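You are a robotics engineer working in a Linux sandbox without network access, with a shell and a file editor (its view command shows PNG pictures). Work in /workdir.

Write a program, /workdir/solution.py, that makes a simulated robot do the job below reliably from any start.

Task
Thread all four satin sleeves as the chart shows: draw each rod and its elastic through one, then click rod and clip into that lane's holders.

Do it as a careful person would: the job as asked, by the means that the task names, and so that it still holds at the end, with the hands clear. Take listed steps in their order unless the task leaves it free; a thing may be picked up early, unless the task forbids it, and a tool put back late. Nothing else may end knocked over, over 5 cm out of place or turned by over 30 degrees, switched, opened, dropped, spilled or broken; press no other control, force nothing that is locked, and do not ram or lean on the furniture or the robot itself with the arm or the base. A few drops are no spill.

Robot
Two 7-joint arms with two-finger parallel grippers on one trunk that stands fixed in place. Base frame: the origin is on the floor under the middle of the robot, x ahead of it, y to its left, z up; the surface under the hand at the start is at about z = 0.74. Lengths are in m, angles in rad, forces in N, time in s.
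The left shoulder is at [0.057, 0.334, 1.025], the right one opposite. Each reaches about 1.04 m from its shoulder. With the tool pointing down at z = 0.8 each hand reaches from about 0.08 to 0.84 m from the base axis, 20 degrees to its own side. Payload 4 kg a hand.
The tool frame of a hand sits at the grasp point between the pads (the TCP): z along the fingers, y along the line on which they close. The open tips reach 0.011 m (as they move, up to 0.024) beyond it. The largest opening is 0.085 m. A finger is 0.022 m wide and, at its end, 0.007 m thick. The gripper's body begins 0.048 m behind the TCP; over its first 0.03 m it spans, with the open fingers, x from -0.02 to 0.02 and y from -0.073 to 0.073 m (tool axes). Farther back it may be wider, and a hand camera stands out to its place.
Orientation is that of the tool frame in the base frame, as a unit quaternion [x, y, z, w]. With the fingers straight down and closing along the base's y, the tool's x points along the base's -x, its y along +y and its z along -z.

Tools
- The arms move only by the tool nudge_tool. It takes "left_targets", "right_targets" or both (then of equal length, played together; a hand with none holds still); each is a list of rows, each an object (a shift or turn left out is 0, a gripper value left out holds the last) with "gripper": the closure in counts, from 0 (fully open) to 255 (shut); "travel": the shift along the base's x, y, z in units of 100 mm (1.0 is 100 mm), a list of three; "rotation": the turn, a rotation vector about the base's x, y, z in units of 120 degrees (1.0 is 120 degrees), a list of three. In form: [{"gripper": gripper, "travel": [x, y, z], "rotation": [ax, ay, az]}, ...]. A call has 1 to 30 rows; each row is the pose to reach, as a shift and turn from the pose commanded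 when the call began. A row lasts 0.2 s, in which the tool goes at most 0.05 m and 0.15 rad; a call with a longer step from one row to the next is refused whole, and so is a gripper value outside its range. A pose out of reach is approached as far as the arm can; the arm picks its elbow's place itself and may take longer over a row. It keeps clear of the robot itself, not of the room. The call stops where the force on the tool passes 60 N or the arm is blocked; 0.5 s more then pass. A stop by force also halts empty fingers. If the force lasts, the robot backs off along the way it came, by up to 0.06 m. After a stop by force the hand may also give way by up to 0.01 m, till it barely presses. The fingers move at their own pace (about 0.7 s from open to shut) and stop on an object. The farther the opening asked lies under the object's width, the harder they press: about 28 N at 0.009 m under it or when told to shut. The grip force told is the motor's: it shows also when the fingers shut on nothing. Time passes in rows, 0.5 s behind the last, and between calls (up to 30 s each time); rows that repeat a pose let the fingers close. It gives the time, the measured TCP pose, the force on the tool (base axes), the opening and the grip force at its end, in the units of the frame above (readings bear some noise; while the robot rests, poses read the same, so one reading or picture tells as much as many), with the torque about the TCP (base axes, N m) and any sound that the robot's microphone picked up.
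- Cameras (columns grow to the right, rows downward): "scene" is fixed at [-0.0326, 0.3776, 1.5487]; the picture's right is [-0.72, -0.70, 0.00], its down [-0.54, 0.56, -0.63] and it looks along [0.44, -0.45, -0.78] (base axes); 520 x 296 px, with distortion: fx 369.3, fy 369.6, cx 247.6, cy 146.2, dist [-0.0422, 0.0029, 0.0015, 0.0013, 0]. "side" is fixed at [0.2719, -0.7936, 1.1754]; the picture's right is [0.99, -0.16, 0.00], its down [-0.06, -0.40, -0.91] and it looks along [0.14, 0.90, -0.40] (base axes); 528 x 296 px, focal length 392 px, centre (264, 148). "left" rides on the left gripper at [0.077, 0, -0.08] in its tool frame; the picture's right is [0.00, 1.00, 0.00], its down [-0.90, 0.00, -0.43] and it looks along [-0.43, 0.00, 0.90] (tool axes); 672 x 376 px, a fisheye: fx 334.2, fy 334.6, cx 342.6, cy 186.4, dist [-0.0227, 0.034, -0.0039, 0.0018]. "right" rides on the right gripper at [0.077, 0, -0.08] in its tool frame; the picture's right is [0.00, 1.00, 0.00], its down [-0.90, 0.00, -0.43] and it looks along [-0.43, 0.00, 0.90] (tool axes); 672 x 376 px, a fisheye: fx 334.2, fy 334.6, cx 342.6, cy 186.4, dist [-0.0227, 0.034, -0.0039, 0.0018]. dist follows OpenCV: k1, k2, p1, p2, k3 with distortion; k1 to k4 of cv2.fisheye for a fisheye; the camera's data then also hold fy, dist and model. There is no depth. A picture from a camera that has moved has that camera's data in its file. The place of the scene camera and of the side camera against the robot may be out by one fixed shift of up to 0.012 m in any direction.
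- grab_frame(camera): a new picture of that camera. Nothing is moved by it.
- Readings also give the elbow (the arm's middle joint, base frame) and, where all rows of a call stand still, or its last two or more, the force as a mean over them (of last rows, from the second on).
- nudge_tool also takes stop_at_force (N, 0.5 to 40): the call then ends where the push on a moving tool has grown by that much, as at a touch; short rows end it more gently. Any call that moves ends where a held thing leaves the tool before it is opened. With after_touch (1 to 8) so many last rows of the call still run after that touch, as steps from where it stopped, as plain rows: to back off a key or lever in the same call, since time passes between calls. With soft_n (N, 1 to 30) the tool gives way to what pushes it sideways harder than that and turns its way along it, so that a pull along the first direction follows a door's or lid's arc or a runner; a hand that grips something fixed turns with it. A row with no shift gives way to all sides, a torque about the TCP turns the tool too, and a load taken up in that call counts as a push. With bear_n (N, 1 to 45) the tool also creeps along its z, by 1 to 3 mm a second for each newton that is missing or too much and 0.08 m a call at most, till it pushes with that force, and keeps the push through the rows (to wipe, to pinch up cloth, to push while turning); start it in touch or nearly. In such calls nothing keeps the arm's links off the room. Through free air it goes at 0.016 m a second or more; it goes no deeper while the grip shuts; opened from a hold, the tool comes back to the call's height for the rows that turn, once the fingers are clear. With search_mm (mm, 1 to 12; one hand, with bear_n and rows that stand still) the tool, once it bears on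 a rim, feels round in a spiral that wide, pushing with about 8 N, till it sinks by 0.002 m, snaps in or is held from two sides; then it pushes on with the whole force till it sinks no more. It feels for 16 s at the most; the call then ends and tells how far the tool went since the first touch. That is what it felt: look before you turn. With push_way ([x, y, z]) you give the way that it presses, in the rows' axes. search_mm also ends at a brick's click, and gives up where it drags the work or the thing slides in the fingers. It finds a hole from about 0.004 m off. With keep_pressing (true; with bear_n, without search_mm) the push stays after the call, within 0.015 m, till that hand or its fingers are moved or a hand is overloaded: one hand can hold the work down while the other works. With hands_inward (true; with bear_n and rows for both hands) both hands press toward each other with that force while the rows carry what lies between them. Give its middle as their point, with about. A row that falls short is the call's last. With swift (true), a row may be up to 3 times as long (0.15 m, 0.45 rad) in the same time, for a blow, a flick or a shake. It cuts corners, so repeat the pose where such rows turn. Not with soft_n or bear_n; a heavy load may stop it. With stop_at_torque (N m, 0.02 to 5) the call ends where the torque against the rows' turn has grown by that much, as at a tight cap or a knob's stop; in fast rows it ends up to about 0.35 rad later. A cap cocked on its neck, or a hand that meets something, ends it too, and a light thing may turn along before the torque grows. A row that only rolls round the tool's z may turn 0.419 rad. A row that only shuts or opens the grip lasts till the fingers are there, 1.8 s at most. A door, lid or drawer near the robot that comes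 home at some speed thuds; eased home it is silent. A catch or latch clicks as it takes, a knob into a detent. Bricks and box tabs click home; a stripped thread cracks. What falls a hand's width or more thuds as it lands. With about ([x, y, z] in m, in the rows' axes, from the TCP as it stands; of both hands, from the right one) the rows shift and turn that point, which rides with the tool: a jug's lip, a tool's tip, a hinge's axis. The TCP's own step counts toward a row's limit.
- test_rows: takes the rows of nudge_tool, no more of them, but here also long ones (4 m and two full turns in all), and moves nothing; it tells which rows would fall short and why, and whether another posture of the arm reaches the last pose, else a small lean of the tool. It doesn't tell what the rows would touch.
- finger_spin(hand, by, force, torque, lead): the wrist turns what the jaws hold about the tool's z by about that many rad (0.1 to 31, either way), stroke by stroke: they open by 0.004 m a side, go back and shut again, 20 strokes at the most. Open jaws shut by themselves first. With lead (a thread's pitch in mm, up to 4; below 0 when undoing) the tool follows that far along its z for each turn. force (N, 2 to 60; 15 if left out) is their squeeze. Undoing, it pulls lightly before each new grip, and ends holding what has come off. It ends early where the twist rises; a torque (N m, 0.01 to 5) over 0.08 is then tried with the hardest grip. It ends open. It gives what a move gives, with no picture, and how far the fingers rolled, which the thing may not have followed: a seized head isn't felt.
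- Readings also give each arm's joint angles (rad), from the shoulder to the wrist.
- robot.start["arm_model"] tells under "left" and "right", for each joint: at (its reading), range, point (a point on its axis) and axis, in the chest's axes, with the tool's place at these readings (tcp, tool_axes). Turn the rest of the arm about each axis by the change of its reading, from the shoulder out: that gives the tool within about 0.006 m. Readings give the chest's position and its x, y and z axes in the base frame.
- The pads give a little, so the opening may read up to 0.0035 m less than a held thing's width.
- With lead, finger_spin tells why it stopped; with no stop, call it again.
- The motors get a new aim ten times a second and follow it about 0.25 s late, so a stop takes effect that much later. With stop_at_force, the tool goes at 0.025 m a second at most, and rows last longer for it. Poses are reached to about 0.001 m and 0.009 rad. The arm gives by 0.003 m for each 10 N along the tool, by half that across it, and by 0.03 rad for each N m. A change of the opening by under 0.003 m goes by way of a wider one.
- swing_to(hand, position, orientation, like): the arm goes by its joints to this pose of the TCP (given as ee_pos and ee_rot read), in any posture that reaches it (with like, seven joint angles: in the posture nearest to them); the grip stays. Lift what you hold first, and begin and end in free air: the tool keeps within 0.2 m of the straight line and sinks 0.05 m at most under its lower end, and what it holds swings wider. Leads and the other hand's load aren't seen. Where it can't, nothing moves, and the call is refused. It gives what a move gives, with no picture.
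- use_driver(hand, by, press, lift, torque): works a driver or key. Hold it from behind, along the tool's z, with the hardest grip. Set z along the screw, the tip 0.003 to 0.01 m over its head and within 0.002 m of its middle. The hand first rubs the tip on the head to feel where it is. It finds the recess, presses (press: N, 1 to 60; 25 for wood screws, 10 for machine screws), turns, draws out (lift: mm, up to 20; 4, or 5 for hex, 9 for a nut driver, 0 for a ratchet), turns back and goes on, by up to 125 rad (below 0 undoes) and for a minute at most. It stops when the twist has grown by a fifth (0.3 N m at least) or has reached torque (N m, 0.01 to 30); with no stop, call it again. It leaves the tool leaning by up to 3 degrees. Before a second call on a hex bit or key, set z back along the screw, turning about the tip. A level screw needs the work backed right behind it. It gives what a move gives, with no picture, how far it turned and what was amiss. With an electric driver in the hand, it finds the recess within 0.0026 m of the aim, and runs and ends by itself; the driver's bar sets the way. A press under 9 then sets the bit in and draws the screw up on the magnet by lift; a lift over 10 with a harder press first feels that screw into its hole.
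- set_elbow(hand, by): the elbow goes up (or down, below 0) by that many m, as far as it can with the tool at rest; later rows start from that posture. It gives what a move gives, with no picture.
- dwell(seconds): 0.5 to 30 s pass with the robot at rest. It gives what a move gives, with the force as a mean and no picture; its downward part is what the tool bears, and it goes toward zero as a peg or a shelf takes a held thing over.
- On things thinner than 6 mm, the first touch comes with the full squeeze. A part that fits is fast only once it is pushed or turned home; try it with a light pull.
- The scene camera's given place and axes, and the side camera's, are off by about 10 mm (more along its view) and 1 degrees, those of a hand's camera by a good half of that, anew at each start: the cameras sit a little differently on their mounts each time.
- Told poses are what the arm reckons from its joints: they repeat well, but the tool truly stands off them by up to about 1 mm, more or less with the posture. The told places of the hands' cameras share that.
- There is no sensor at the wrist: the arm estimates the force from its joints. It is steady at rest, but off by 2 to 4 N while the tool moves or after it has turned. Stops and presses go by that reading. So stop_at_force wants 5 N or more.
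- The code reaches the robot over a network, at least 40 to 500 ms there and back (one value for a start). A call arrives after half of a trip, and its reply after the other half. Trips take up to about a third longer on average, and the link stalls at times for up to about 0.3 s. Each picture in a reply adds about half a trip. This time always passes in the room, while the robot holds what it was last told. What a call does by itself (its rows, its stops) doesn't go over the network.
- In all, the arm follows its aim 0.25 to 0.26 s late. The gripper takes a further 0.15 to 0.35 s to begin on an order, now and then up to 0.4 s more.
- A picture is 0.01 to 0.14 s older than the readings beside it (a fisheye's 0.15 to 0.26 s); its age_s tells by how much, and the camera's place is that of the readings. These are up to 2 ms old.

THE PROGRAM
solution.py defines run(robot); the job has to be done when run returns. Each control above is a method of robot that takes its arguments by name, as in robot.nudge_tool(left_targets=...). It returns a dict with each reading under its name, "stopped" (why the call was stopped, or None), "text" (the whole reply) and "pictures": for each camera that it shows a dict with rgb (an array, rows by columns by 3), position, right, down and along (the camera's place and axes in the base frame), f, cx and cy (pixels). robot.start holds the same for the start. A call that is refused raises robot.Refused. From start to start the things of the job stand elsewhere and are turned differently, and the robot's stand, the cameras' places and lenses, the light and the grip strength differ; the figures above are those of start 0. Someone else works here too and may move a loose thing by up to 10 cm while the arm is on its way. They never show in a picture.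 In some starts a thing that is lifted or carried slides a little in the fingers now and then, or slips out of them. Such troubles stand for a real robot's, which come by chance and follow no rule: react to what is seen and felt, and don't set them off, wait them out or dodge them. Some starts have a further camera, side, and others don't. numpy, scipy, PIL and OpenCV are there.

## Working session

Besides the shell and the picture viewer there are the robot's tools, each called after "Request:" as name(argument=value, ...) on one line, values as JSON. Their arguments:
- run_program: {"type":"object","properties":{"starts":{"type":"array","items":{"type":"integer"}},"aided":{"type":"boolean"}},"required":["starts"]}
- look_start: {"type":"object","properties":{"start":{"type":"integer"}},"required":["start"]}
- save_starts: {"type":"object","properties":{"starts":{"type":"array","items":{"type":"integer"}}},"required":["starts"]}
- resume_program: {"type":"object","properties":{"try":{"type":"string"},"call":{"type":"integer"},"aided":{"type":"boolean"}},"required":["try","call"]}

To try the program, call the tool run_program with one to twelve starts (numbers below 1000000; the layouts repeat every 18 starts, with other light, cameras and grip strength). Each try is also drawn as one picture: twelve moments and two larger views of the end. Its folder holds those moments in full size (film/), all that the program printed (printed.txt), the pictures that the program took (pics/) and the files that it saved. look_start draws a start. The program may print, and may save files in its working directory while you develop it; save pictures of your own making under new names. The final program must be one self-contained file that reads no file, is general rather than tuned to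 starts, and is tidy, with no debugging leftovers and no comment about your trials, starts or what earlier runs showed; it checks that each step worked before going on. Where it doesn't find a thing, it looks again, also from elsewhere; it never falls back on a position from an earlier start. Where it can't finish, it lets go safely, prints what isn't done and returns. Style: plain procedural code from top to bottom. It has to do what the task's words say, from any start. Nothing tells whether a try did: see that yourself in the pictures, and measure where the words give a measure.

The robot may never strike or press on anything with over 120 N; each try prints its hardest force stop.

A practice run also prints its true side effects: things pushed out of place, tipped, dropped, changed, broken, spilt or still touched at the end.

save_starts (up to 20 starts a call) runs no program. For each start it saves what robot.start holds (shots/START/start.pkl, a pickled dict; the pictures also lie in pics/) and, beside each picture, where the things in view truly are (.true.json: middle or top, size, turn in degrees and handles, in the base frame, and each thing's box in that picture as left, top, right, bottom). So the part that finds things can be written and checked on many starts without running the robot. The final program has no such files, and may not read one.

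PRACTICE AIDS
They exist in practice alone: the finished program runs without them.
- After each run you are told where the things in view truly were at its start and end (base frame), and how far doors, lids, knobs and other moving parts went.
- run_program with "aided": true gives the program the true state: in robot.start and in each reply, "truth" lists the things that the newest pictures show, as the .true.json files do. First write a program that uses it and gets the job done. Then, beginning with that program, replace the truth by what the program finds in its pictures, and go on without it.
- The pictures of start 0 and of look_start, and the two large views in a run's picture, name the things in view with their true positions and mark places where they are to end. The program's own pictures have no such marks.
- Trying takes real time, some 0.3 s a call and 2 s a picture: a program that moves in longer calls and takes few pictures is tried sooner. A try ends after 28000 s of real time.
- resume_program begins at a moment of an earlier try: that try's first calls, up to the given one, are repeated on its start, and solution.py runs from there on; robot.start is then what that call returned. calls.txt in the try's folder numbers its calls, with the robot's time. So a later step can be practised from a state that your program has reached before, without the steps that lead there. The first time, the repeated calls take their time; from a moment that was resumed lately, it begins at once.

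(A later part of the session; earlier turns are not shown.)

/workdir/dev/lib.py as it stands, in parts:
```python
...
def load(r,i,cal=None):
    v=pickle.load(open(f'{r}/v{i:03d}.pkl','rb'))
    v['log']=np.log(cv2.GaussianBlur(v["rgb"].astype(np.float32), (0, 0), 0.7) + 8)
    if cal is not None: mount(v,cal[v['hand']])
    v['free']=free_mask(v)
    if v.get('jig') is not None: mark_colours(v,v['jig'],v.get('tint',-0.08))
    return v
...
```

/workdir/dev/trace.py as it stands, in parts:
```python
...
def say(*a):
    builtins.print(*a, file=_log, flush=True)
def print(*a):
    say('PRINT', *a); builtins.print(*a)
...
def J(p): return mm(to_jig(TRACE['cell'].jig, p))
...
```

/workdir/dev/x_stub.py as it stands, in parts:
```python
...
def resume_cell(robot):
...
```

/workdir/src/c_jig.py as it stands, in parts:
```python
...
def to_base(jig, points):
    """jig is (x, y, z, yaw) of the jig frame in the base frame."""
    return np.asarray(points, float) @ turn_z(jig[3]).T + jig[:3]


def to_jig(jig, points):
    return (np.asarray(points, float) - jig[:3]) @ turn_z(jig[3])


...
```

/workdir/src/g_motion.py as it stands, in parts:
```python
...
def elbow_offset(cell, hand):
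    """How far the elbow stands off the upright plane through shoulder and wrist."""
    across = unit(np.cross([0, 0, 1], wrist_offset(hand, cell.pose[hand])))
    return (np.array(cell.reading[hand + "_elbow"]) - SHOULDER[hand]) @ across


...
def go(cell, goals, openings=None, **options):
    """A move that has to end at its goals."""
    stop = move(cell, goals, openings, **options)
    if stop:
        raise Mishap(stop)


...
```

```bash
cd /workdir; cat src/j_finish.py; cat dev/trace.py; cat dev/lg.sh; cat dev/build.sh
```

```text
# ---------------------------------------------------------------- steps 2 and 3: draw through and click home

UPPER_GRIP, LOWER_GRIP = np.array([0.033, 0, 0.035]), np.array([0.044, 0, 0.001])
LIFT_W, CARRY_W, HOVER_V = 0.045, 0.026, TRAY_V - 0.0122


def seated_clip(cell, lane, shift=(0, 0, 0)):
    """The origin and axes of a clip in the lane's tray, or shifted from there in the jig frame."""
    place = np.array([LANE_U[lane] + TRAY_DU, HOVER_V, TRAY_FLOOR_W]) + shift
    return to_base(cell.jig, place), turn_z(cell.jig[3] + np.pi / 2)


def inspect_clip(cell):
    """Find the lane's clip from close by, near where it was last known to be."""
    for height, within in ((0.11, 0.04), (0.2, 0.13)):
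        u, v, _ = to_jig(cell.jig, cell.clip_place)
        places = [(np.clip(u + side, -0.15, 0.15), v + 0.01, height) for side in (-0.04, 0.04)]
        clip = find_clip(look_from(cell, "left", [over(cell, "left", place) for place in places], 0.085), cell.jig,
                         to_base(cell.jig, (u, v, 0.01)), within)
        if clip:
            cell.clip_place = clip.middle
            return clip if height < 0.15 else inspect_clip(cell)
    raise Mishap("the clip isn't to be seen")


def measure_held_clip(cell):
    """See how the clip sits in the left hand. Returns the view."""
    view = look(cell, "left")
    clip = refit_clip([view], *held_frame(cell, "left"))
    if not is_clip(clip):
        raise Mishap("the clip isn't in the hand as it should be")
    cell.grip["left"] = grip_on(cell.pose["left"], clip.origin, clip.axes)
    return view


def grip_handle(cell, clip, pose):
    """Come along the fingers to this pose, and grip the clip's handle there."""
    back = -orientation(pose).apply([0, 0, 1])
    travel(cell, "left", shifted(pose, back * 0.04 + [0, 0, 0.03]), 0.03)
    go(cell, {"left": shifted(pose, back * 0.04)}, hold=1)
    check = refit_clip([look(cell, "left")], clip.origin, clip.axes)
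    if not is_clip(check) or np.linalg.norm((check.middle - clip.middle)[:2]) > 0.006:
        raise Mishap("the clip has been moved")
    go(cell, {"left": pose}, step=0.005, stop_at_force=7)
    if not 0.009 < set_fingers(cell, "left", 0) < 0.016:
        raise Mishap("the fingers didn't close on the clip's handle")
    cell.grip["left"] = grip_on(cell.pose["left"], clip.origin, clip.axes)


def push_clip_over(cell, clip):
    """Tip a clip that stands on its side or on its handles over onto its base."""
    way = -unit(clip.axes[:, 2] * [1, 1, 0])
    corners = clip.origin + CLIP_CORNERS @ clip.axes.T
    top = corners[corners[:, 2] > corners[:, 2].max() - 0.012]
    touch = np.array([*clip.middle[:2], top[:, 2].max() - 0.008]) + way * ((top - clip.middle) @ way).min()
    yaw = fitting_yaw("left", touch, np.arctan2(way[1], way[0]) + np.pi)
    start, end = (upright(cell, "left", touch + way * (reach - 0.011), yaw, TIP_REACH)
                  for reach in (-0.014, 0.034 if clip.axes[2, 0] < -0.7 else 0.024))
    travel(cell, "left", shifted(start, [0, 0, 0.05]), 0)
    go(cell, {"left": start}, step=0.01, stop_at_force=7)
    go(cell, {"left": end}, step=0.005, stop_at_force=7)
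    cell.clip_place = clip.middle + way * 0.025


def turn_clip_over(cell, clip):
    """Take an overturned clip by its raised handle, turn it past its mouth and let it sink onto its base.

    Where the hand has no room to slant, the clip is only set straight, for the next attempt.
    """
    handle = clip.origin + clip.axes @ LOWER_GRIP
    heading = np.arctan2(-clip.axes[1, 0], -clip.axes[0, 0])
    choices = ((True, 1.0, False, 0.62), (False, 0.5, True, 1.12), (True, 0, True, 0), (False, 0, False, 0))
    for camera_ahead, pitch, then_ahead, then_pitch in choices:
        pose = slanting("left", handle, heading, pitch, camera_ahead, 0.014)
        if is_easy(cell, "left", pose):
            break
    grip_handle(cell, clip, pose)
    u, v, _ = to_jig(cell.jig, handle)
    place = to_base(cell.jig, (np.clip(u, 0.36 - cell.jig[0], 0.1), np.clip(v, 0.15, 0.29), 0.09))
    above = slanting("left", place, cell.jig[3] - np.pi / 2, then_pitch, then_ahead, 0.014)
    go(cell, {"left": shifted(pose, [0, 0, place[2] - handle[2]])}, step=0.015)
    swivel(cell, "left", above, step=0.015)
    origin, axes = held_frame(cell, "left")
    drop = (origin + CLIP_CORNERS @ axes.T)[:, 2].min() - cell.jig[2] - 0.001
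    move(cell, {"left": shifted(above, [0, 0, -drop])}, step=0.006, stop_at_force=6)
    cell.clip_place, cell.grip["left"] = held_frame(cell, "left")[0], None
    set_fingers(cell, "left", 0.035)
    go(cell, {"left": shifted(cell.pose["left"], -orientation(above).apply([0, 0, 0.04]))}, step=0.015)


def take_clip(cell, lane):
    """Bring the clip onto its base and grip its upper handle, with the tool leant as it has to be over the tray."""
    for _ in range(6):
        clip = inspect_clip(cell)
        if clip.axes[2, 2] > 0.8:
            break
        if clip.axes[2, 2] < -0.55:
            turn_clip_over(cell, clip)
        else:
            push_clip_over(cell, clip)
    else:
        raise Mishap("the clip won't lie on its base")
    origin, axes = seated_clip(cell, lane)
    at_tray = upright(cell, "left", origin + axes @ UPPER_GRIP, cell.jig[3] + WORK_YAW["left"], 0.014)
    pose = carrying(grip_on(at_tray, origin, axes), "left", clip.origin, clip.axes)
    grip_handle(cell, clip, pose)
    go(cell, {"left": shifted(pose, [0, 0, cell.jig[2] + LIFT_W - clip.origin[2]])}, step=0.01, hold=1)
    measure_held_clip(cell)


def take_nose(cell, lane):
    """Grip the rod near its nose at the far end of the tube."""
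    u = LANE_U[lane]
    views = look_from(cell, "right", [over(cell, "right", (u + side, -0.125, 0.11)) for side in (0.04, -0.045)], 0.085)
    check_jig(cell, views)
    rod = find_nose(views, cell.jig, lane)
    if rod is None:
        raise Mishap("the rod's nose isn't to be seen")
    out = TUBE_END_V - to_jig(cell.jig, rod.nose)[1]
    grip_rod(cell, "right", rod, ROD_LENGTH - np.clip(out - 0.0155, 0.002, 0.045))


def draw_through(cell, lane):
    """Pull the rod out to its holder while the clip follows to its tray, with the elastic kept off the board."""
    u, final_v = LANE_U[lane], HOLDER_V + ROD_LENGTH / 2
    mouth = to_base(cell.jig, (u, TUBE_MOUTH_V, TUBE_W))
    tail_v = to_jig(cell.jig, held_frame(cell, "right")[0])[1]
    go(cell, {"right": rod_pose(cell, "right", (u, tail_v, TUBE_W - 0.001))}, step=0.01)
    origin = held_frame(cell, "left")[0]
    stations = [(origin, seated_clip(cell, lane)[1])]
    if to_jig(cell.jig, origin)[1] > HOVER_V + 0.08:
        stations.append(seated_clip(cell, lane, (0, 0.08, LIFT_W - 0.008 - TRAY_FLOOR_W)))
    for origin, axes in stations + [seated_clip(cell, lane, (0, 0, CARRY_W - TRAY_FLOOR_W))]:
        taut_v = TUBE_MOUTH_V - CORD_LENGTH + np.linalg.norm(origin - mouth)
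        tail_v = max(min(tail_v, taut_v + 0.012), final_v)
        go(cell, {"left": carrying(cell.grip["left"], "left", origin, axes), "right": rod_pose(cell, "right", (u, tail_v, TUBE_W - 0.001))},
           step=0.012, hold=1)


def clicked(cell):
    return "snap" in cell.sounds or "click" in cell.sounds


def press_home(cell, hand, poses):
    """Go down through the poses till something clicks, and tell whether it did."""
    for pose in poses:
        stop = move(cell, {hand: pose}, step=0.002, hold=1, stop_at_force=10)
        if clicked(cell) or stop:
            break
    return clicked(cell)


def press_clip(cell, lane):
    """Press the held clip into its tray till it clicks."""
    for aside, along in ((0, 0), (0.0012, 0), (-0.0012, 0), (0, 0.002), (0, -0.002)):
        go(cell, {"left": carrying(cell.grip["left"], "left", *seated_clip(cell, lane, (0, 0, 0.012)))}, step=0.01, hold=1)
        check_jig(cell, [measure_held_clip(cell)])
        go(cell, {"left": carrying(cell.grip["left"], "left", *seated_clip(cell, lane, (aside, along, 0.008)))}, step=0.01, hold=1)
        poses = [carrying(cell.grip["left"], "left", *seated_clip(cell, lane, (aside, along, -depth))) for depth in (0.001, 0.003, 0.005)]
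        if press_home(cell, "left", poses):
            cell.grip["left"], cell.stage = None, "clipped"
            set_fingers(cell, "left", 0.025)
            return rise(cell, "left")
    raise Mishap("the clip doesn't click into its tray")


def let_go(cell, hand, opening):
    """Open the fingers and draw them back along their own length."""
    cell.grip[hand] = None
    set_fingers(cell, hand, opening)
    go(cell, {hand: shifted(cell.pose[hand], -orientation(cell.pose[hand]).apply([0, 0, 0.025]))}, step=0.0125)


def lay_rod(cell, lane):
    """Lay the held rod into the lane's holder, and let go of it."""
    go(cell, {"right": rod_pose(cell, "right", (LANE_U[lane], SEATED_TAIL_V, TUBE_W))}, step=0.012)
    move(cell, {"right": rod_pose(cell, "right", (LANE_U[lane], SEATED_TAIL_V, HOLDER_SEAT_W))}, step=0.004, stop_at_force=6)
    let_go(cell, "right", 0.014)


def inspect_eye(cell, lane):
    """Look from both sides at the eye of the rod in the holder."""
    u = LANE_U[lane]
    poses = [over(cell, "right", (u + 0.006, SEATED_TAIL_V - 0.025, 0.06), -2.6),
             over(cell, "right", (u - 0.025, SEATED_TAIL_V - 0.04, 0.06), -0.8)]
    views = []
    for pose in poses:
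        swivel(cell, "right", pose, 0.085) if views else travel(cell, "right", pose, 0.085)
        views.append(look(cell, "right"))
    check_jig(cell, views)
    eye = find_eye(views, cell.jig, lane)
    if eye.scores.max() < 0.8:
        cell.rod_laid = False
        raise Mishap("the rod doesn't lie in its holder")
    return eye


def astride(cell, lane, lean, pitch):
    """The pose that grips a rod just beyond its holder, with the tool leant about the rod and pitched along it."""
    axes = Rotation.from_euler("xyz", [pitch, -lean, cell.jig[3]]).as_matrix() @ turn_z(WORK_YAW["right"]) @ DOWN.as_matrix()
    place = to_base(cell.jig, (LANE_U[lane], HOLDER_V - 0.035, HOLDER_SEAT_W))
    return pose_of(place - 0.018 * axes[:, 2], axes, middle_yaw("right", place))


def plan_roll(cell, lane, steps):
    """The easiest way to roll the rod by one of these numbers of flats. The pads settle on the flats nearest to them.

    Returns the step, the pose to grip at, and by how much the rod is short of its next flat at first and at last.
    """
    choices = []
    for pitch in np.linspace(-0.6, 0.6, 9):
        stances = []
        for flat, offset in itertools.product((-1, 0, 1), np.arange(-3, 4) * 0.1):
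            lean = flat * FLAT + offset
            pose = astride(cell, lane, lean, pitch)
            if abs(lean) + abs(pitch) / 2 < FLAT + 0.01 and is_easy(cell, "right", pose, 0.028):
                cost = 0.3 * lean ** 2 + abs(offset) + 0.5 * pitch ** 2 + 30 * abs(overreach("right", pose))
                stances.append(SimpleNamespace(flat=flat, offset=offset, pose=pose, cost=cost))
        for first, last in itertools.product(stances, stances):
            step = last.flat - first.flat
            if step in steps and (step or last.offset == 0):
                cost = first.cost + 1.5 * last.cost + 8 * last.offset ** 2
                choices.append((cost, step, first.pose, first.offset - step * FLAT, last.offset))
    if not choices:
        raise Mishap("the arm has no room to roll the rod")
    return min(choices, key=lambda choice: choice[0])[1:]


def seated_rod(cell, lane, height, along=0.0, roll=0.0, dip=0.0):
    """The pose that holds the rod this high over its seat; with a dip its tail is lower."""
    tail = to_base(cell.jig, (LANE_U[lane], SEATED_TAIL_V + along, HOLDER_SEAT_W + height - 0.11 * dip))
    return carrying(cell.grip["right"], "right", tail, level_axes(cell, roll, dip))


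def roll_rod(cell, lane, eye, steps):
    """Take the rod in its holder, centre it and roll it. Returns the step taken and the roll that is left over."""
    step, pose, first_roll, last_roll = plan_roll(cell, lane, steps)
    back = -orientation(pose).apply([0, 0, 1])
    travel(cell, "right", shifted(pose, back * 0.025 + [0, 0, 0.015]), 0.013)
    go(cell, {"right": shifted(pose, back * 0.025)})
    go(cell, {"right": pose}, step=0.005, stop_at_force=8)
    if not 0.003 < set_fingers(cell, "right", 0) < 0.0065:
        raise Mishap("the fingers didn't close on the rod alone")
    cell.grip["right"] = grip_on(pose, to_base(cell.jig, (LANE_U[lane], eye.tail_v, HOLDER_SEAT_W)), level_axes(cell, first_roll))
    stations = np.linspace([eye.tail_v - SEATED_TAIL_V, first_roll], [0, last_roll], 8 if step else 4)
    follow(cell, {"right": [seated_rod(cell, lane, 0.003, along, roll) for along, roll in stations]})
    return step, last_roll


def press_rod(cell, lane):
    """Press the held rod into its holder, and tell whether it clicked."""
    for along, roll in ((0, 0), (0.0015, 0.07), (-0.0015, -0.07)):
        go(cell, {"right": seated_rod(cell, lane, 0.002, along, roll)})
        if press_home(cell, "right", [seated_rod(cell, lane, -depth, along, roll, 0.02) for depth in (0.001, 0.0035)]):
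            return True
    go(cell, {"right": seated_rod(cell, lane, 0.002)})
    return False


def seat_rod(cell, lane):
    """Roll the rod in its holder, flat by flat, till the right side is up, and press it home.

    Its eye looks the same from below, so a rod that lies flat and doesn't click is taken to be upside down.
    """
    flats, misses = 0, 0
    for _ in range(16):
        eye = inspect_eye(cell, lane)
        flats = (eye.flats + 4 * round((flats - eye.flats) / 4) + 4) % 8 - 4
        step, roll = roll_rod(cell, lane, eye, (1, -1) if flats == -4 else (-np.sign(flats),))
        flats += step
        if flats == 0 and roll == 0 and press_rod(cell, lane):
            let_go(cell, "right", 0.016)
            return
        move(cell, {"right": seated_rod(cell, lane, 0, roll=roll)})
        let_go(cell, "right", 0.012)
        misses += step == 0
        if misses == 2:
            flats, misses = 4, 0
    raise Mishap("the rod doesn't click into its holder")


def recover(cell):
    """After a mishap: free and raise the hands that hold nothing."""
    for hand in HANDS:
        if cell.grip[hand] is not None and cell.reading[hand + "_width"] < 0.002:
            if hand == "left" and cell.stage != "loose":
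                cell.clip_place = held_frame(cell, hand)[0]
            cell.grip[hand] = None
        if cell.grip[hand] is None:
            set_fingers(cell, hand, max(0.02, cell.reading[hand + "_width"] + 0.004) if cell.reading[hand + "_width"] < 0.03 else cell.reading[hand + "_width"])
            rise(cell, hand)


def put_down(cell, hand):
    """Set down what the hand holds, and let go of it."""
    if cell.grip[hand] is not None:
        place = held_frame(cell, hand)[0]
        if hand == "left" and cell.stage == "loose":
            move(cell, {hand: rod_pose(cell, hand, (0, 0.33, 0.08))}, step=0.02)
        else:
            cell.clip_place = place if hand == "left" else cell.clip_place
        drop = held_frame(cell, hand)[0][2] - cell.jig[2] - ROD_RADIUS
        move(cell, {hand: shifted(cell.pose[hand], [0, 0, -drop])}, step=0.005, stop_at_force=6)
        cell.grip[hand] = None
        set_fingers(cell, hand, 0.025)
    rise(cell, hand)


def thread_lane(cell, lane, count):
    cell.stage, cell.failed_grips, cell.rod_laid = "loose", [], False
    for _ in range(8):
        try:
            if cell.jig_lost:
                for hand in HANDS:
                    put_down(cell, hand)
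                locate_jig(cell)
                cell.jig_lost = False
            if cell.stage == "loose":
                put_down(cell, "left")
                feed_rod(cell, lane, count)
            if cell.stage == "fed" and cell.grip["left"] is None:
                take_clip(cell, lane)
            if cell.grip["right"] is None and not cell.rod_laid:
                take_nose(cell, lane)
            if cell.stage == "fed":
                draw_through(cell, lane)
                press_clip(cell, lane)
            if cell.grip["right"] is not None:
                lay_rod(cell, lane)
                cell.rod_laid = True
            seat_rod(cell, lane)
            return True
        except Mishap as mishap:
            print(f"{LANE_COLOURS[lane]} lane: {mishap}")
            recover(cell)
    return False


def run(robot):
    cell = SimpleNamespace(robot=robot, reading=robot.start, jig=None, jig_lost=False, sounds="",
                           pose={hand: measured_pose(robot.start, hand) for hand in HANDS},
                           errors={hand: np.zeros(6) for hand in HANDS}, tint={hand: 0.0 for hand in HANDS},
                           grip={hand: None for hand in HANDS})
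    calibrate(cell)
    for count, lane in zip((4, 3, 2, 1), (3, 2, 1, 0)):
        if not thread_lane(cell, lane, count):
            print(f"not done: {LANE_COLOURS[lane]} lane")
            break
    for hand in HANDS:
        put_down(cell, hand)
        park(cell, hand)


# ---- development tracing (not part of the final program)
import pickle, time, builtins, functools
_play = play
_log = open('log.txt', 'w')
def say(*a):
    builtins.print(*a, file=_log, flush=True)
def print(*a):
    say('PRINT', *a); builtins.print(*a)
TRACE = {'n': 0, 'cell': None, 'truth': None}
def _things(reply):
    t = reply.get('truth'); return t['things'] if isinstance(t, dict) else t
def mm(p): return (np.asarray(p) * 1000).round(1).tolist()
def J(p): return mm(to_jig(TRACE['cell'].jig, p))
def play(cell, paths, openings=None, **options):
    TRACE['cell'] = cell
    out = _play(cell, paths, openings, **options)
    o = cell.reading
    extra = [l for l in o['text'].split('\n') if not l.startswith(('left_', 'right_', 'chest', 'time_s')) and 'allow a turn' not in l]
    for h in paths:
        p = np.array(o[h + '_ee_pos'])
        say('   .', o['time_s'], h[0], J(p) if cell.jig is not None else p, np.degrees(cell.pose[h][3:]).round(0).tolist(), 'F', o[h + '_ft_force'], 'w', o[h + '_width'], 'e', round(to_jig(cell.jig, o[h + '_elbow'])[1], 2) if cell.jig is not None else 0, out or '', extra or '')
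    return out
def look(cell, hand):
    reply = cell.robot.grab_frame(camera=hand)
    view = mount(make_view(reply["pictures"][hand], hand, cell.reading), cell.errors[hand])
    view['truth'] = _things(reply); view['id'] = TRACE['n']
    if view['truth']: TRACE['truth'] = view['truth']
    d = {k: v for k, v in view.items() if k not in ('log', 'free')}; d['jig'] = cell.jig; d['errors'] = cell.errors; d['time'] = cell.reading['time_s']; d['tint'] = cell.tint[hand]
    pickle.dump(d, open('v%03d.pkl' % TRACE['n'], 'wb'))
    say('   . view', TRACE['n'], hand)
    TRACE['n'] += 1
    view["free"] = free_mask(view)
    return view if cell.jig is None else mark_colours(view, cell.jig, cell.tint[hand])
def _near(name, p):
    T = [t for t in TRACE['truth'] or [] if t['name'] == name]
    return min(T, key=lambda t: np.linalg.norm(np.array(t['centre']) - p)) if T else None
def _show(x):
    if isinstance(x, (list, tuple)): return '[' + ', '.join(s for s in map(_show, x) if s) + ']'
    if isinstance(x, dict): return ''
    if isinstance(x, SimpleNamespace) and hasattr(x, 'nose'):
        c = (x.tail + x.nose) / 2; t = _near('jig rod', c)
        s = 'rod %s>%s %.2f %.2f' % (J(x.tail), J(x.nose), x.shaft, getattr(x, 'ends', 0))
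        return s + (' err %s yaw %.1f' % (mm(c - t['centre']), near_angle(np.arctan2(x.way[1], x.way[0]) - np.radians(t['yaw']), 0) * 57.3) if t else '')
    if isinstance(x, SimpleNamespace) and hasattr(x, 'tail_v'):
        t = _near('jig rod', to_base(TRACE['cell'].jig, (to_jig(TRACE['cell'].jig, TRACE['cell'].pose['right'][:3])[0] + 0.025, HOLDER_V, 0.018)))
        return 'eye off %.1f roll %.0f %s' % ((x.tail_v - SEATED_TAIL_V) * 1000, x.flats * 45, x.scores.round(2)) + (' true %s off %.1f tilt %s' % (J(t['centre']), J(t['centre'])[1] + 175.5, t['tilt']) if t else '')
    if isinstance(x, SimpleNamespace) and hasattr(x, 'wires'):
        c = x.origin + x.axes @ [0.0255, 0, 0.0195]; t = _near('stop clip', c)
        s = 'clip %s yaw %.0f tilt %.0f sc %.2f %.2f' % (J(x.origin), np.degrees(np.arctan2(-x.axes[1, 0], -x.axes[0, 0])), np.degrees(np.arccos(x.axes[2, 2])), x.outline, x.wires)
        return s + (' err %s true %s %s' % (mm(c - t['centre']), t['yaw'], t['tilt']) if t else '')
    return str(np.round(x, 4).tolist()) if isinstance(x, (float, np.ndarray, np.floating)) else str(x)
def _wrap(name, show):
    f = globals()[name]
    def g(*a, **k):
        if not show: say('>', name, *[_show(x) for x in a[1:] if isinstance(x, (int, float, tuple))])
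        out = f(*a, **k)
        if show: say('  =', name, _show(out if name != 'fit_jig' else (mm(out[0]), out[2])))
        return out
    globals()[name] = g
for _n in ('find_rods', 'inspect_rod', 'fit_clip', 'refit_clip', 'find_nose', 'landing_place', 'clear_reach', 'fit_jig', 'cord_on_rod', 'find_eye'): _wrap(_n, True)
for _n in ('feed_rod', 'grip_rod', 'land_clip', 'push_clip_over', 'turn_clip_over', 'push_rod_in', 'take_clip', 'take_nose', 'draw_through', 'lay_rod', 'roll_rod', 'press_rod', 'press_clip', 'recover'): _wrap(_n, False)
#!/bin/bash
# lg.sh run [start] [from-pattern] [lines] : condensed log
for f in /workdir/runs/$1_start${2:-*}/log.txt; do echo "== $f"; grep -v '^   \. [0-9]' $f | grep -v '\. view\|cord_on_rod\|find_rods\|clear_reach\|landing_place\|fit_jig\|^> grip_rod\|^> land_clip\|^> push_rod\|^> recover' | sed -n "/${3:-.}/,\$p" | head -${4:-200} | cut -c1-${W:-140}; done
#!/bin/bash
# build.sh main.py : development build with tracing
cd /workdir; cat src/[a-y]_*.py dev/trace.py "$@" > solution.py; python -c "import ast;ast.parse(open('/workdir/solution.py').read())"
```

```bash
cd /workdir; W=150 dev/lg.sh 030 2 . 400 | grep -v 'find_eye\|roll_rod\|refit' | head -70; cat dev/show.py; cat dev/lib.py | head -60; cat dev/t_eye2.py
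```

```text
== /workdir/runs/030_start2/log.txt
> feed_rod 3 4
  = inspect_rod [rod [100.8, 210.8, 14.0]>[101.0, 60.8, 13.9] 0.71 0.59 err [-0.6, 1.2, 0.0] yaw -0.2, []]
> take_clip 3
  = fit_clip clip [88.3, 222.3, 3.8] yaw -75 tilt 140 sc 0.65 0.21 err [0.2, 2.1, -2.8] true -74.0 140
  = fit_clip clip [88.0, 221.2, 6.9] yaw -74 tilt 140 sc 0.60 0.53 err [-0.5, 0.9, 0.6] true -74.0 140
> turn_clip_over
PRINT white lane: stopped in row 2 (left hand): the arm was blocked (upper arm on something outside); the commanded pose is now the measured one
> take_clip 3
  = fit_clip clip [87.4, 220.3, 7.3] yaw -74 tilt 140 sc 0.60 0.56 err [-0.9, 0.1, 0.8] true -74.0 140
> turn_clip_over
  = fit_clip clip [77.3, 224.5, -0.3] yaw -91 tilt 1 sc 0.57 0.79 err [-0.9, 0.8, 0.7] true -91.0 0
> take_nose 3
  = find_nose rod [101.0, 82.0, 30.0]>[101.0, -68.0, 30.0] 1.44 0.00 err [-0.9, 0.8, 0.1] yaw -0.3
> draw_through 3
> press_clip 3
> lay_rod 3
> press_rod 3
> feed_rod 2 3
  = inspect_rod [rod [25.4, 209.5, 13.0]>[25.1, 59.5, 12.9] 0.68 0.59 err [-0.1, -0.1, -1.0] yaw -0.4, []]
> take_clip 2
  = fit_clip clip [16.4, 260.6, -0.0] yaw -99 tilt 1 sc 0.60 0.83 err [-0.4, 1.6, 1.0] true -100.0 0
> take_nose 2
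  = find_nose rod [25.0, 82.5, 30.0]>[25.0, -67.5, 30.0] 1.42 0.00 err [-0.4, 0.8, 0.0] yaw -0.2
> draw_through 2
> press_clip 2
> lay_rod 2
> press_rod 2
> feed_rod 1 2
  = inspect_rod [rod [-51.1, 212.6, 10.9]>[-51.3, 62.6, 11.5] 0.79 0.83 err [-0.5, 3.0, -2.8] yaw -0.4, []]
> take_clip 1
  = fit_clip clip [-9.1, 274.8, 47.8] yaw 62 tilt 116 sc 0.51 -0.07 err [-2.4, -2.7, -1.6] true 64.0 108
  = fit_clip clip [0.0, 277.4, 46.2] yaw 43 tilt 123 sc 0.41 -0.17 err [-9.8, -1.6, -0.4] true 64.0 108
  = fit_clip clip [-94.7, 332.6, -2.6] yaw 180 tilt 1 sc 0.63 0.44 err [-0.5, 2.3, -2.4] true 179.0 0
  = fit_clip clip [-93.7, 330.6, 0.8] yaw 179 tilt 0 sc 0.64 0.77 err [0.2, -0.0, 1.4] true 179.0 0
> take_nose 1
  = find_nose rod [-51.0, 80.0, 30.0]>[-51.0, -70.0, 30.0] 1.82 0.00 err [-0.2, 1.4, 0.1] yaw -0.2
> draw_through 1
> press_clip 1
PRINT yellow lane: the clip doesn't click into its tray
> draw_through 1
> press_clip 1
PRINT yellow lane: the clip doesn't click into its tray
> draw_through 1
> press_clip 1
PRINT yellow lane: the clip doesn't click into its tray
> draw_through 1
> press_clip 1
PRINT yellow lane: the clip isn't in the hand as it should be
> take_clip 1
  = fit_clip clip [-38.9, 57.6, 13.3] yaw -100 tilt 28 sc 0.54 0.87 err [-0.4, 2.2, -0.7] true -100.0 29
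> draw_through 1
> press_clip 1
> lay_rod 1
> press_rod 1
> feed_rod 0 1
  = inspect_rod [rod [-84.3, 200.4, 3.1]>[-137.9, 60.9, 15.8] 0.70 0.52 err [-2.0, -1.3, -0.5] yaw -0.3, []]
> take_clip 0
  = fit_clip clip [-106.8, 255.1, 29.2] yaw -170 tilt 98 sc 0.61 0.14 err [0.1, 0.7, 0.3] true -171.0 98
> push_clip_over
  = fit_clip clip [-105.8, 258.8, 27.8] yaw -174 tilt 99 sc 0.76 0.05 err [0.1, 1.2, -1.6] true -174.0 98
> push_clip_over
  = fit_clip clip [-98.2, 224.4, -0.4] yaw -135 tilt 1 sc 0.54 0.61 err [-0.0, 1.8, -0.2] true -136.0 0
> take_nose 0
  = find_nose rod [-127.0, 99.5, 30.0]>[-127.0, -50.5, 30.0] 0.80 0.00 err [-0.7, -3.2, 0.0] yaw -0.2
PRINT red lane: the fingers didn't close on the rod alone
> take_nose 0
  = find_nose None
PRINT red lane: the rod's nose isn't to be seen
> take_nose 0
import sys; sys.path.insert(0,'/workdir/dev')
from lib import *
r=glob.glob(f'/workdir/runs/{sys.argv[1]}*')[0] if '/' not in sys.argv[1] else sys.argv[1]
ids=[int(x) for x in sys.argv[2:]]
ims=[label(load(r,i)['rgb'].copy(),i) for i in ids]
save('/workdir/v/m.png',tile(ims,2 if len(ims)<5 else 3))
import glob,pickle,json,time,sys,os
for _f in sorted(glob.glob('/workdir/src/[a-y]_*.py')):
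    exec(compile(open(_f).read(),_f,'exec'))
def save(f,im): cv2.imwrite(f,np.ascontiguousarray(im[:,:,::-1]) if im.ndim==3 else im)
def tile(ims,cols):
    H=max(i.shape[0] for i in ims);W=max(i.shape[1] for i in ims)
    ims=[cv2.copyMakeBorder(i,0,H-i.shape[0]+2,0,W-i.shape[1]+2,0) for i in ims]
    while len(ims)%cols: ims.append(np.zeros_like(ims[0]))
    return np.vstack([np.hstack(ims[i:i+cols]) for i in range(0,len(ims),cols)])
def label(im,t):
    im=np.ascontiguousarray(im); cv2.putText(im,str(t),(4,18),0,0.6,(255,0,0),2); return im
def load(r,i,cal=None):
    v=pickle.load(open(f'{r}/v{i:03d}.pkl','rb'))
    v['log']=np.log(cv2.GaussianBlur(v["rgb"].astype(np.float32), (0, 0), 0.7) + 8)
    if cal is not None: mount(v,cal[v['hand']])
    v['free']=free_mask(v)
    if v.get('jig') is not None: mark_colours(v,v['jig'],v.get('tint',-0.08))
    return v
SURVEY={s:(f'runs/011_start{s}' if s in (1,3,5,6,10,13,16,17) else f'runs/009_start{s}' if s in (2,8,14) else f'runs/010_start{s}') for s in range(18)}
def survey(s,ids=range(23)):
    r=SURVEY[s]
    if not os.path.exists(r+'/cal.pk'):
        V=[load(r,i) for i in range(9)]
        for v in V: mount(v,np.zeros(6))
        j=find_jig(V[:2]); z={h:np.zeros(6) for h in HANDS}
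        j1,e,sh1=fit_jig(V[:2],j,z,(12,6,3),True); j2,e,sh=fit_jig(V,j1,e,(6,3,2),True)
        pickle.dump((j2,e),open(r+'/cal.pk','wb'))
    j,e=pickle.load(open(r+'/cal.pk','rb'))
    T=json.load(open(f'shots/{s}/pics/000_scene.true.json'))['things']
    tint=camera_tint(load(r,6,e),j); V=[load(r,i,e) for i in ids]
    for v in V: mark_colours(v,j,tint)
    return j,V,T
def mosaic(j,V,ur=(-0.22,0.25),vr=(0.03,0.47),step=0.0008):
    U,W=np.meshgrid(np.arange(*ur,step),np.arange(*vr,step),indexing='ij')
    H=np.where((abs(U)<0.167)&(abs(W)<0.36),0.002,-0.010)
    P=to_base(j,np.stack([U,W,H],-1)); best=np.zeros(U.shape); out=np.zeros(U.shape+(3,),np.uint8)
    for v in V:
        px=project(v,P); d=P-v['place']; q=sample(v['free'],px)*(-d[...,2])/np.linalg.norm(d,axis=-1)**3
        m=q>best; best[m]=q[m]; out[m]=sample(v['rgb'],px)[m]
    return out
def crop(v,P,r=60,sc=2,im=None):
    c=project(v,np.asarray(P,float)); im=v['rgb'] if im is None else im
    M=np.array([[sc,0,sc*(r-c[0])],[0,sc,sc*(r-c[1])]],float)
    return cv2.warpAffine(im,M,(2*r*sc,2*r*sc),flags=cv2.INTER_CUBIC),M
import sys,re; sys.path.insert(0,'/workdir/dev')
from lib import *
ims=[]; last=None
for r in sys.argv[1:]:
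    L=open(r+'/log.txt').read().split('\n'); ids=[]
    for l in L:
        if l.startswith('   . view'): ids.append(int(l.split()[2]))
        if 'find_eye' in l:
            V=[load(r,i) for i in ids[-2:]]; j=V[0]['jig']
            u=float(re.search(r'true \[(.*?),',l).group(1))/1000; lane=int(np.argmin(abs(LANE_U-u)))
            e=find_eye(V,j,lane); print(r[-10:],ids[-2:],lane,e.flats*45,e.scores.round(2),l[l.index('true'):],[to_jig(j,v['place']-0)[0].round(3)-LANE_U[lane].round(3) for v in V] if e.scores.max()<0.9 else '')
            if e.scores.max()<0.94:
                row=int(round((e.tail_v-SEATED_TAIL_V)/STRIP_STEP))+260-84; col=[]
                for v in V:
                    s=lane_strip(v,j,lane)[max(row-10,0):][:117]; p=cv2.copyMakeBorder(eye_pattern(v,j,lane,e.flats*FLAT),10,10,0,0,0)
                    im=np.hstack([s,p]); c,_=crop(v,to_base(j,(LANE_U[lane],SEATED_TAIL_V-0.007,0.018)),29,2)
                    col.append(tile([(np.dstack([im]*3).clip(0,1)*255).astype(np.uint8),c],2))
                ims.append(tile(col,1))
if ims: save('v/m.png',cv2.resize(tile(ims,3),None,fx=1.6,fy=1.6))
```

```bash
cd /workdir; python - <<'E'
import pickle
s=pickle.load(open('shots/0/start.pkl','rb'))
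for j in s['arm_model']['left']['joints'] if 'joints' in s['arm_model']['left'] else s['arm_model']['left']: print(j)
E
grep -n 'stopped\|blocked\|force' runs/030_start2/log.txt | head; du -sh runs; df -h /workdir | tail -1; nproc
```

```text
at
range
point
axis
slides
tcp
tool_axes
88:   . 103.3 l [77.5, 268.7, 95.8] [100.0, -38.0, -11.0] F [2.3, 2.7, 1.6] w 0.0296 e 0.67 stopped in row 2 (left hand): the arm was blocked (upper arm on something outside); the commanded pose is now the measured one ['the left upper arm leant on something, up to 46 N', 'hardest press of base, trunk or arm so far: 45 N', 'stops so far: 1', 'stopped in row 2 (left hand): the arm was blocked (upper arm on something outside); the commanded pose is now the measured one']
89:PRINT white lane: stopped in row 2 (left hand): the arm was blocked (upper arm on something outside); the commanded pose is now the measured one
673:   . 642.2 l [-99.8, 158.0, 24.0] [70.0, 0.0, 0.0] F [1.1, 1.0, 2.7] w 0.0204 e 0.31 stopped in row 10 (left hand): the force on the tool changed by as much as was asked; the commanded pose now lies on the row's line, as far along as the tool got ['hardest press of base, trunk or arm so far: 45 N', 'stops so far: 1', "stopped in row 10 (left hand): the force on the tool changed by as much as was asked; the commanded pose now lies on the row's line, as far along as the tool got"]
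691:   . 676.9 l [-127.1, 65.6, 53.5] [91.0, 5.0, -0.0] F [0.0, -0.2, -1.4] w 0.0 e 0.26 stopped in row 3 (left hand): the held thing left the tool; the commanded pose is now the measured one ['hardest press of base, trunk or arm so far: 45 N', 'stops so far: 1', 'stopped in row 3 (left hand): the held thing left the tool; the commanded pose is now the measured one']
741:   . 723.6 r [-123.9, -46.7, 48.8] [-89.0, -3.0, 12.0] F [-2.6, -1.6, -6.6] w 0.0204 e -0.12 stopped in row 9 (right hand): the force on the tool changed by as much as was asked; the commanded pose now lies on the row's line, as far along as the tool got ['hardest press of base, trunk or arm so far: 45 N', 'stops so far: 1', "stopped in row 9 (right hand): the force on the tool changed by as much as was asked; the commanded pose now lies on the row's line, as far along as the tool got"]
2.4G	runs
/dev/vda        252G  3.9G   78G   5% /
2
```

```bash
cd /workdir; python - <<'E'
import pickle
s=pickle.load(open('shots/0/start.pkl','rb'))
print(s['arm_model']['left'])
E
sed -n 78,92p runs/030_start2/log.txt | cut -c1-150; grep -n -B8 'sc 0.51 -0.07' runs/030_start2/log.txt | cut -c1-150
```

```text
{'at': [-0.67684, 0.28798, -0.92869, 1.58493, 0.23562, 1.38474, 2.86496], 'range': [[-3.05433, 3.05433], [-2.19911, 2.19911], [-3.05433, 3.05433], [0.03491, 2.53073], [-3.05433, 3.05433], [-2.04204, 2.04204], [-3.05433, 3.05433]], 'point': [[0.06, 0.33, -0.1284], [0.0566, 0.3342, 0.0], [0.0992, 0.3766, 0.2017], [0.1444, 0.408, 0.4049], [0.3401, 0.3462, 0.368], [0.4403, 0.3177, 0.3486], [0.4406, 0.3178, 0.1811]], 'axis': [[0.0, 0.0, -1.0], [-0.6263, 0.7796, 0.0], [0.2215, 0.1779, 0.9588], [0.2236, 0.9478, -0.2275], [0.9459, -0.2673, -0.1837], [0.2723, 0.9622, 0.002], [0.0018, 0.0016, -1.0]], 'slides': [False, False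, False, False, False, False, False], 'tcp': [0.4408, 0.3181, 0.0391], 'tool_axes': [[-1.0, -0.0009, -0.0018], [-0.0009, 1.0, 0.0016], [0.0018, 0.0016, -1.0]]}
  = fit_clip clip [88.3, 222.3, 3.8] yaw -75 tilt 140 sc 0.65 0.21 err [0.2, 2.1, -2.8] true -74.0 140
   . 93.1 l [44.4, 246.3, 109.4] [91.0, 0.0, 0.0] F [-0.5, 0.7, -0.3] w 0.0852 e 0.41  
   . view 19 left
   . 94.3 l [124.6, 246.8, 110.0] [91.0, 0.0, 0.0] F [-2.1, 2.8, 3.0] w 0.0852 e 0.41  
   . view 20 left
  = fit_clip clip [88.0, 221.2, 6.9] yaw -74 tilt 140 sc 0.60 0.53 err [-0.5, 0.9, 0.6] true -74.0 140
> turn_clip_over
   . 97.0 l [113.0, 256.8, 106.5] [94.0, -11.0, -3.0] F [-1.2, 2.3, 3.0] w 0.0296 e 0.46  
   . 98.1 l [101.5, 266.4, 103.5] [97.0, -22.0, -6.0] F [1.0, 1.2, 0.0] w 0.0296 e 0.51  
   . 99.3 l [89.8, 276.7, 99.6] [100.0, -33.0, -10.0] F [0.1, 1.8, -0.7] w 0.0296 e 0.61  
   . 103.3 l [77.5, 268.7, 95.8] [100.0, -38.0, -11.0] F [2.3, 2.7, 1.6] w 0.0296 e 0.67 stopped in row 2 (left hand): the arm was blocked (upper arm 
PRINT white lane: stopped in row 2 (left hand): the arm was blocked (upper arm on something outside); the commanded pose is now the measured one
> recover
   . 104.5 l [77.5, 268.7, 95.8] [100.0, -38.0, -11.0] F [2.6, 2.9, 1.6] w 0.0336 e 0.67  ['hardest press of base, trunk or arm so far: 45 N', 'stops 
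   . 105.6 r [-0.1, -289.1, 150.8] [-89.0, 0.0, 0.0] F [0.4, -0.3, -0.5] w 0.0852 e -0.21  ['hardest press of base, trunk or arm so far: 45 N', 'stops
339-   . 375.1 l [-51.2, 54.1, 46.8] [91.0, 0.0, 0.0] F [0.6, 1.0, 0.9] w 0.0052 e 0.27  ['hardest press of base, trunk or arm so far: 45 N', 'stops s
340-   . 376.6 l [-51.0, 54.0, 48.0] [91.0, 0.0, 0.0] F [0.8, 1.1, 1.7] w 0.0128 e 0.27  ['hardest press of base, trunk or arm so far: 45 N', 'stops s
341-   . 377.8 l [-51.3, 53.9, 109.9] [91.0, 0.0, 0.0] F [2.1, -1.6, 2.0] w 0.0128 e 0.29  ['hardest press of base, trunk or arm so far: 45 N', 'stops
342-> take_clip 1
343-   . 379.7 l [-40.4, 289.8, 109.5] [91.0, 0.0, 0.0] F [1.0, 0.6, 2.4] w 0.0852 e 0.43  ['hardest press of base, trunk or arm so far: 45 N', 'stops
344-   . view 54 left
345-   . 381.0 l [39.8, 290.3, 109.7] [91.0, 0.0, 0.0] F [0.9, 0.6, 0.9] w 0.0852 e 0.42  ['hardest press of base, trunk or arm so far: 45 N', 'stops 
346-   . view 55 left
347:  = fit_clip clip [-9.1, 274.8, 47.8] yaw 62 tilt 116 sc 0.51 -0.07 err [-2.4, -2.7, -1.6] true 64.0 108
```

```bash
cd /workdir; python dev/show.py runs/030_start2 54 55
```

```text
(no output)
```

View /workdir/v/m.png

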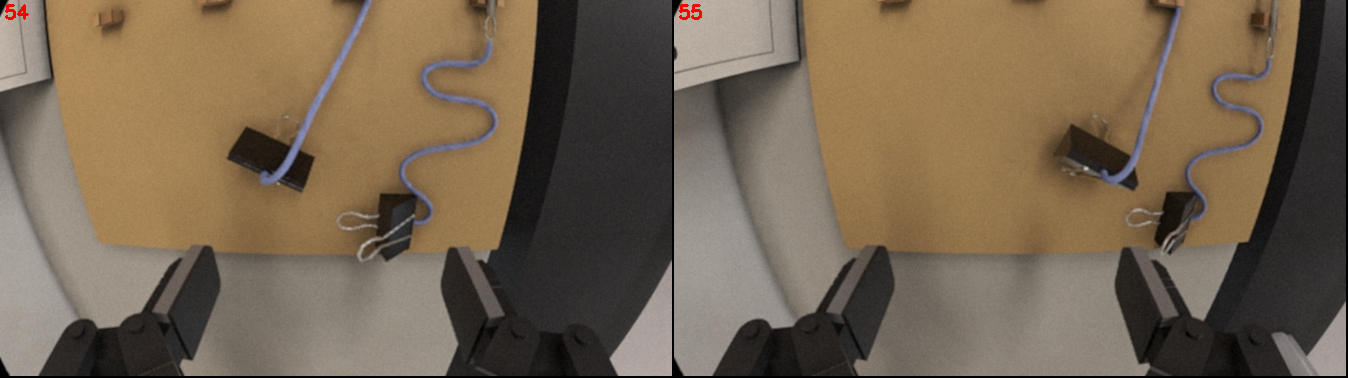

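```bash
cd /workdir; ls runs/030_start2 | grep -v pkl; awk '$0 ~ /9[3-9]\.|10[0-9]\./' runs/030_start2/calls.txt | cut -c1-200 | head -30; grep -c set_elbow runs/030_*/calls.txt; cat dev/stub.py; grep -h ' e 0\.[56]' runs/030_start*/log.txt | cut -c1-110 | head -40
```

```text
calls.txt
film
film.png
log.txt
pics
printed.txt
solution.py
63 93.1 s nudge_tool
64 93.2 s grab_frame
65 94.3 s nudge_tool
66 94.4 s grab_frame
67 97.0 s nudge_tool
68 98.1 s nudge_tool
69 99.3 s nudge_tool
70 101.2 s set_elbow
71 103.3 s nudge_tool
72 104.5 s nudge_tool
73 105.6 s nudge_tool
74 107.1 s nudge_tool
75 108.3 s nudge_tool
76 109.4 s nudge_tool
138 195.5 s nudge_tool
139 195.6 s grab_frame
140 196.7 s nudge_tool
141 198.7 s nudge_tool
142 199.5 s nudge_tool
206 293.6 s nudge_tool
207 293.6 s grab_frame
208 294.8 s nudge_tool
209 296.6 s nudge_tool
210 298.5 s nudge_tool
211 299.7 s nudge_tool
275 394.1 s nudge_tool
276 395.1 s nudge_tool
277 395.1 s grab_frame
278 397.6 s nudge_tool
279 399.1 s nudge_tool
runs/030_start0/calls.txt:5
runs/030_start10/calls.txt:1
runs/030_start2/calls.txt:6
runs/030_start3/calls.txt:1
runs/030_start7/calls.txt:5
runs/030_start8/calls.txt:1
"""stub.py run_dir... : prints a resume_cell(robot) with the calibration of these runs (chosen by the start's time)"""
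import sys,pickle,glob
import numpy as np
out={}
for a in sys.argv[1:]:
    r,call=a.split(':')
    t=float([l for l in open(r+'/calls.txt') if l.split()[0]==call][0].split()[1])
    V=[pickle.load(open(f,'rb')) for f in sorted(glob.glob(r+'/v*.pkl'))]
    V=[v for v in V if v['time']<=t+0.01]
    tint={v['hand']:v['tint'] for v in V[10:]}; tint.setdefault('right',tint['left'])
    out[t]=(V[-1]['jig'].tolist(),{h:e.tolist() for h,e in V[-1]['errors'].items()},tint)
print('''
STUBS = %r
def resume_cell(robot):
    jig, errors, tint = STUBS[min(STUBS, key=lambda t: abs(t - robot.start['time_s']))]
    cell = SimpleNamespace(robot=robot, reading=robot.start, jig=np.array(jig), jig_lost=False, sounds="", failed_grips=[], stage='loose',
                           pose={hand: measured_pose(robot.start, hand) for hand in HANDS},
                           errors={h: np.array(e) for h, e in errors.items()}, tint=tint, grip={hand: None for hand in HANDS})
    TRACE['cell'] = cell
    return cell
''' % out)
   . 20.5 l [0.3, 219.6, 200.0] [30.0, 0.0, 0.0] F [1.4, -2.6, 1.1] w 0.0853 e 0.51  
   . 571.7 l [66.2, 273.1, 103.0] [85.0, -22.0, 5.0] F [2.8, 1.6, -0.3] w 0.0304 e 0.54  
   . 573.1 l [61.6, 282.7, 99.9] [82.0, -33.0, 8.0] F [2.3, 2.4, 1.4] w 0.0304 e 0.61  
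   . 576.6 l [56.0, 293.2, 97.0] [80.0, -45.0, 10.0] F [2.2, 3.4, 1.6] w 0.0304 e 0.57  
   . 579.4 l [51.2, 303.8, 93.5] [77.0, -56.0, 13.0] F [0.7, 4.8, 1.8] w 0.0304 e 0.6  
   . 581.9 l [50.7, 303.1, 63.3] [77.0, -56.0, 13.0] F [2.1, 3.0, 2.8] w 0.0304 e 0.57  
   . 584.8 l [42.6, 270.3, 41.8] [77.0, -56.0, 13.0] F [-1.7, 4.3, 0.8] w 0.0304 e 0.55  
   . 586.6 l [42.6, 270.5, 41.9] [77.0, -56.0, 13.0] F [-2.3, 4.1, 0.7] w 0.0124 e 0.55  
   . 588.1 l [43.0, 270.1, 98.0] [77.0, -56.0, 13.0] F [-0.5, 1.8, -2.0] w 0.0124 e 0.55  
   . 15.8 l [-29.6, 300.1, 219.4] [181.0, 0.0, 0.0] F [7.9, -2.8, 0.9] w 0.0852 e 0.53  
   . 21.3 l [0.3, 219.9, 200.1] [31.0, 0.0, 0.0] F [3.4, -1.1, -0.5] w 0.0852 e 0.52  
   . 98.1 l [101.5, 266.4, 103.5] [97.0, -22.0, -6.0] F [1.0, 1.2, 0.0] w 0.0296 e 0.51  
   . 99.3 l [89.8, 276.7, 99.6] [100.0, -33.0, -10.0] F [0.1, 1.8, -0.7] w 0.0296 e 0.61  
   . 103.3 l [77.5, 268.7, 95.8] [100.0, -38.0, -11.0] F [2.3, 2.7, 1.6] w 0.0296 e 0.67 stopped in row 2 (lef
   . 104.5 l [77.5, 268.7, 95.8] [100.0, -38.0, -11.0] F [2.6, 2.9, 1.6] w 0.0336 e 0.67  ['hardest press of b
   . 107.1 l [68.9, 262.2, 99.5] [98.0, -29.0, -8.0] F [1.8, 1.8, 0.2] w 0.0852 e 0.52  ['hardest press of bas
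   . 116.5 l [89.1, 275.9, 100.1] [100.0, -33.0, -9.0] F [0.7, 3.1, 1.0] w 0.0296 e 0.56  ['hardest press of b
   . 119.1 l [77.8, 286.8, 96.7] [103.0, -44.0, -12.0] F [1.0, 1.1, 1.5] w 0.0296 e 0.6  ['hardest press of ba
   . 121.6 l [67.1, 297.2, 93.0] [106.0, -55.0, -16.0] F [2.0, 3.2, -1.5] w 0.0296 e 0.52  ['hardest press of 
   . 415.3 l [-90.5, 371.8, 87.7] [92.0, -10.0, 2.0] F [2.3, -1.0, -2.4] w 0.0124 e 0.5  ['hardest press of ba
   . 652.9 l [-90.2, 273.5, 366.0] [91.0, 5.0, 0.0] F [-0.2, 1.9, -2.8] w 0.0048 e 0.5  ['hardest press of bas
   . 22.7 l [0.0, 219.7, 200.6] [30.0, 0.0, 0.0] F [-1.1, -1.9, 1.8] w 0.0852 e 0.5  
   . 122.1 l [45.3, 289.6, 103.4] [81.0, -21.0, 8.0] F [0.9, 1.7, 0.5] w 0.03 e 0.55  
   . 123.6 l [41.9, 299.9, 99.9] [77.0, -32.0, 12.0] F [-0.9, 3.6, 1.1] w 0.03 e 0.62  
   . 127.7 l [37.8, 309.2, 96.1] [73.0, -43.0, 17.0] F [1.1, 1.6, 0.9] w 0.03 e 0.55  
   . 129.2 l [34.8, 319.1, 93.5] [69.0, -53.0, 21.0] F [1.7, 1.8, 0.3] w 0.03 e 0.59  
   . 132.3 l [34.7, 319.1, 62.5] [69.0, -53.0, 21.0] F [2.2, 2.9, 1.0] w 0.03 e 0.55  
   . 135.8 l [22.2, 287.8, 40.8] [69.0, -53.0, 21.0] F [-0.6, 0.9, -0.7] w 0.03 e 0.54  
   . 138.0 l [22.7, 287.7, 41.0] [69.0, -53.0, 21.0] F [-0.5, 0.0, 0.4] w 0.0124 e 0.54  
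   . 139.8 l [22.6, 287.2, 98.2] [69.0, -53.0, 21.0] F [-2.1, 0.6, -1.9] w 0.0124 e 0.53  
   . 643.5 l [-70.4, 289.7, 110.1] [90.0, 0.0, 0.0] F [1.8, 1.5, -0.5] w 0.0848 e 0.5  
   . 645.3 l [10.5, 289.4, 109.9] [90.0, 0.0, 0.0] F [1.2, 0.2, -0.2] w 0.0848 e 0.5  
   . 649.8 l [9.8, 261.2, 113.2] [10.0, 0.0, 0.0] F [0.4, 1.2, -1.3] w 0.0 e 0.52  
```

```bash
cd /workdir; python dev/stub.py runs/030_start2:66 > dev/x_stub.py; cat > dev/x_elbow.py <<'E'

def run(robot):
    cell = resume_cell(robot)
    def st(tag):
        r = cell.reading
        say('@', tag, r['time_s'], np.round(r['left_joint angles'], 2).tolist(), J(np.array(r['left_elbow'])), 'off %.3f' % elbow_offset(cell, 'left'), [l for l in r['text'].split('\n') if not l.startswith(('left_', 'right_', 'chest', 'time_s'))])
    st('start')
    goal = np.array([*to_base(cell.jig, (0.067, 0.297, 0.093)), *np.radians([106, -55, -16])])
    for pose in np.linspace(cell.pose['left'], goal, 11)[1:]:
        go(cell, {'left': pose}, hold=1); st('lean')
        if to_jig(cell.jig, cell.reading['left_elbow'])[1] > 0.47:
            cell.reading = robot.set_elbow(hand='left', by=0.2); st('   up')
        if to_jig(cell.jig, cell.reading['left_elbow'])[1] > 0.61: break
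E
dev/build.sh dev/x_stub.py dev/x_elbow.py
```

```text
(no output)
```

Request:
resume_program(try="030_start2", call=66)

```text
start 2: the program ran to its end; ended at 113 s after 18 calls; force stops 0; side effects: none; picture: runs/031_start2/film.png
truly, at the start (base frame, m): elastic cord middle [0.26, 0.028, 0.755]; stop clip middle [0.3, 0.092, 0.771], turned 179.0 degrees; jig rod middle [0.244, -0.104, 0.766], turned -89.0 degrees; elastic cord middle [0.321, 0.073, 0.753]; stop clip middle [0.268, 0.169, 0.759], turned 4.0 degrees; jig rod middle [0.32, -0.103, 0.766], turned -89.0 degrees; elastic cord middle [0.453, 0.072, 0.753]; stop clip middle [0.541, 0.145, 0.759], turned 144.0 degrees; jig rod middle [0.396, -0.102, 0.766], turned -89.0 degrees; elastic cord middle [0.464, 0.049, 0.755]; stop clip middle [0.441, 0.164, 0.759], turned -119.0 degrees; jig rod middle [0.472, -0.101, 0.766], turned -89.0 degrees; threading chart middle [0.597, -0.23, 0.886], turned -90.0 degrees; threading jig middle [0.374, -0.238, 0.773], turned -89.0 degrees
truly, at the end (base frame, m): elastic cord middle [0.26, 0.028, 0.755]; stop clip middle [0.3, 0.092, 0.771], turned 179.0 degrees; jig rod middle [0.244, -0.104, 0.766], turned -89.0 degrees; elastic cord middle [0.321, 0.073, 0.753]; stop clip middle [0.268, 0.169, 0.759], turned 4.0 degrees; jig rod middle [0.32, -0.103, 0.766], turned -89.0 degrees; elastic cord middle [0.453, 0.072, 0.753]; stop clip middle [0.541, 0.145, 0.759], turned 144.0 degrees; jig rod middle [0.396, -0.102, 0.766], turned -89.0 degrees; elastic cord middle [0.47, -0.063, 0.757]; stop clip middle [0.448, 0.015, 0.76], turned -74.0 degrees; jig rod middle [0.474, -0.23, 0.782], turned -89.0 degrees; threading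 jig middle [0.374, -0.238, 0.773], turned -89.0 degrees; threading chart middle [0.597, -0.23, 0.886], turned -90.0 degrees
```

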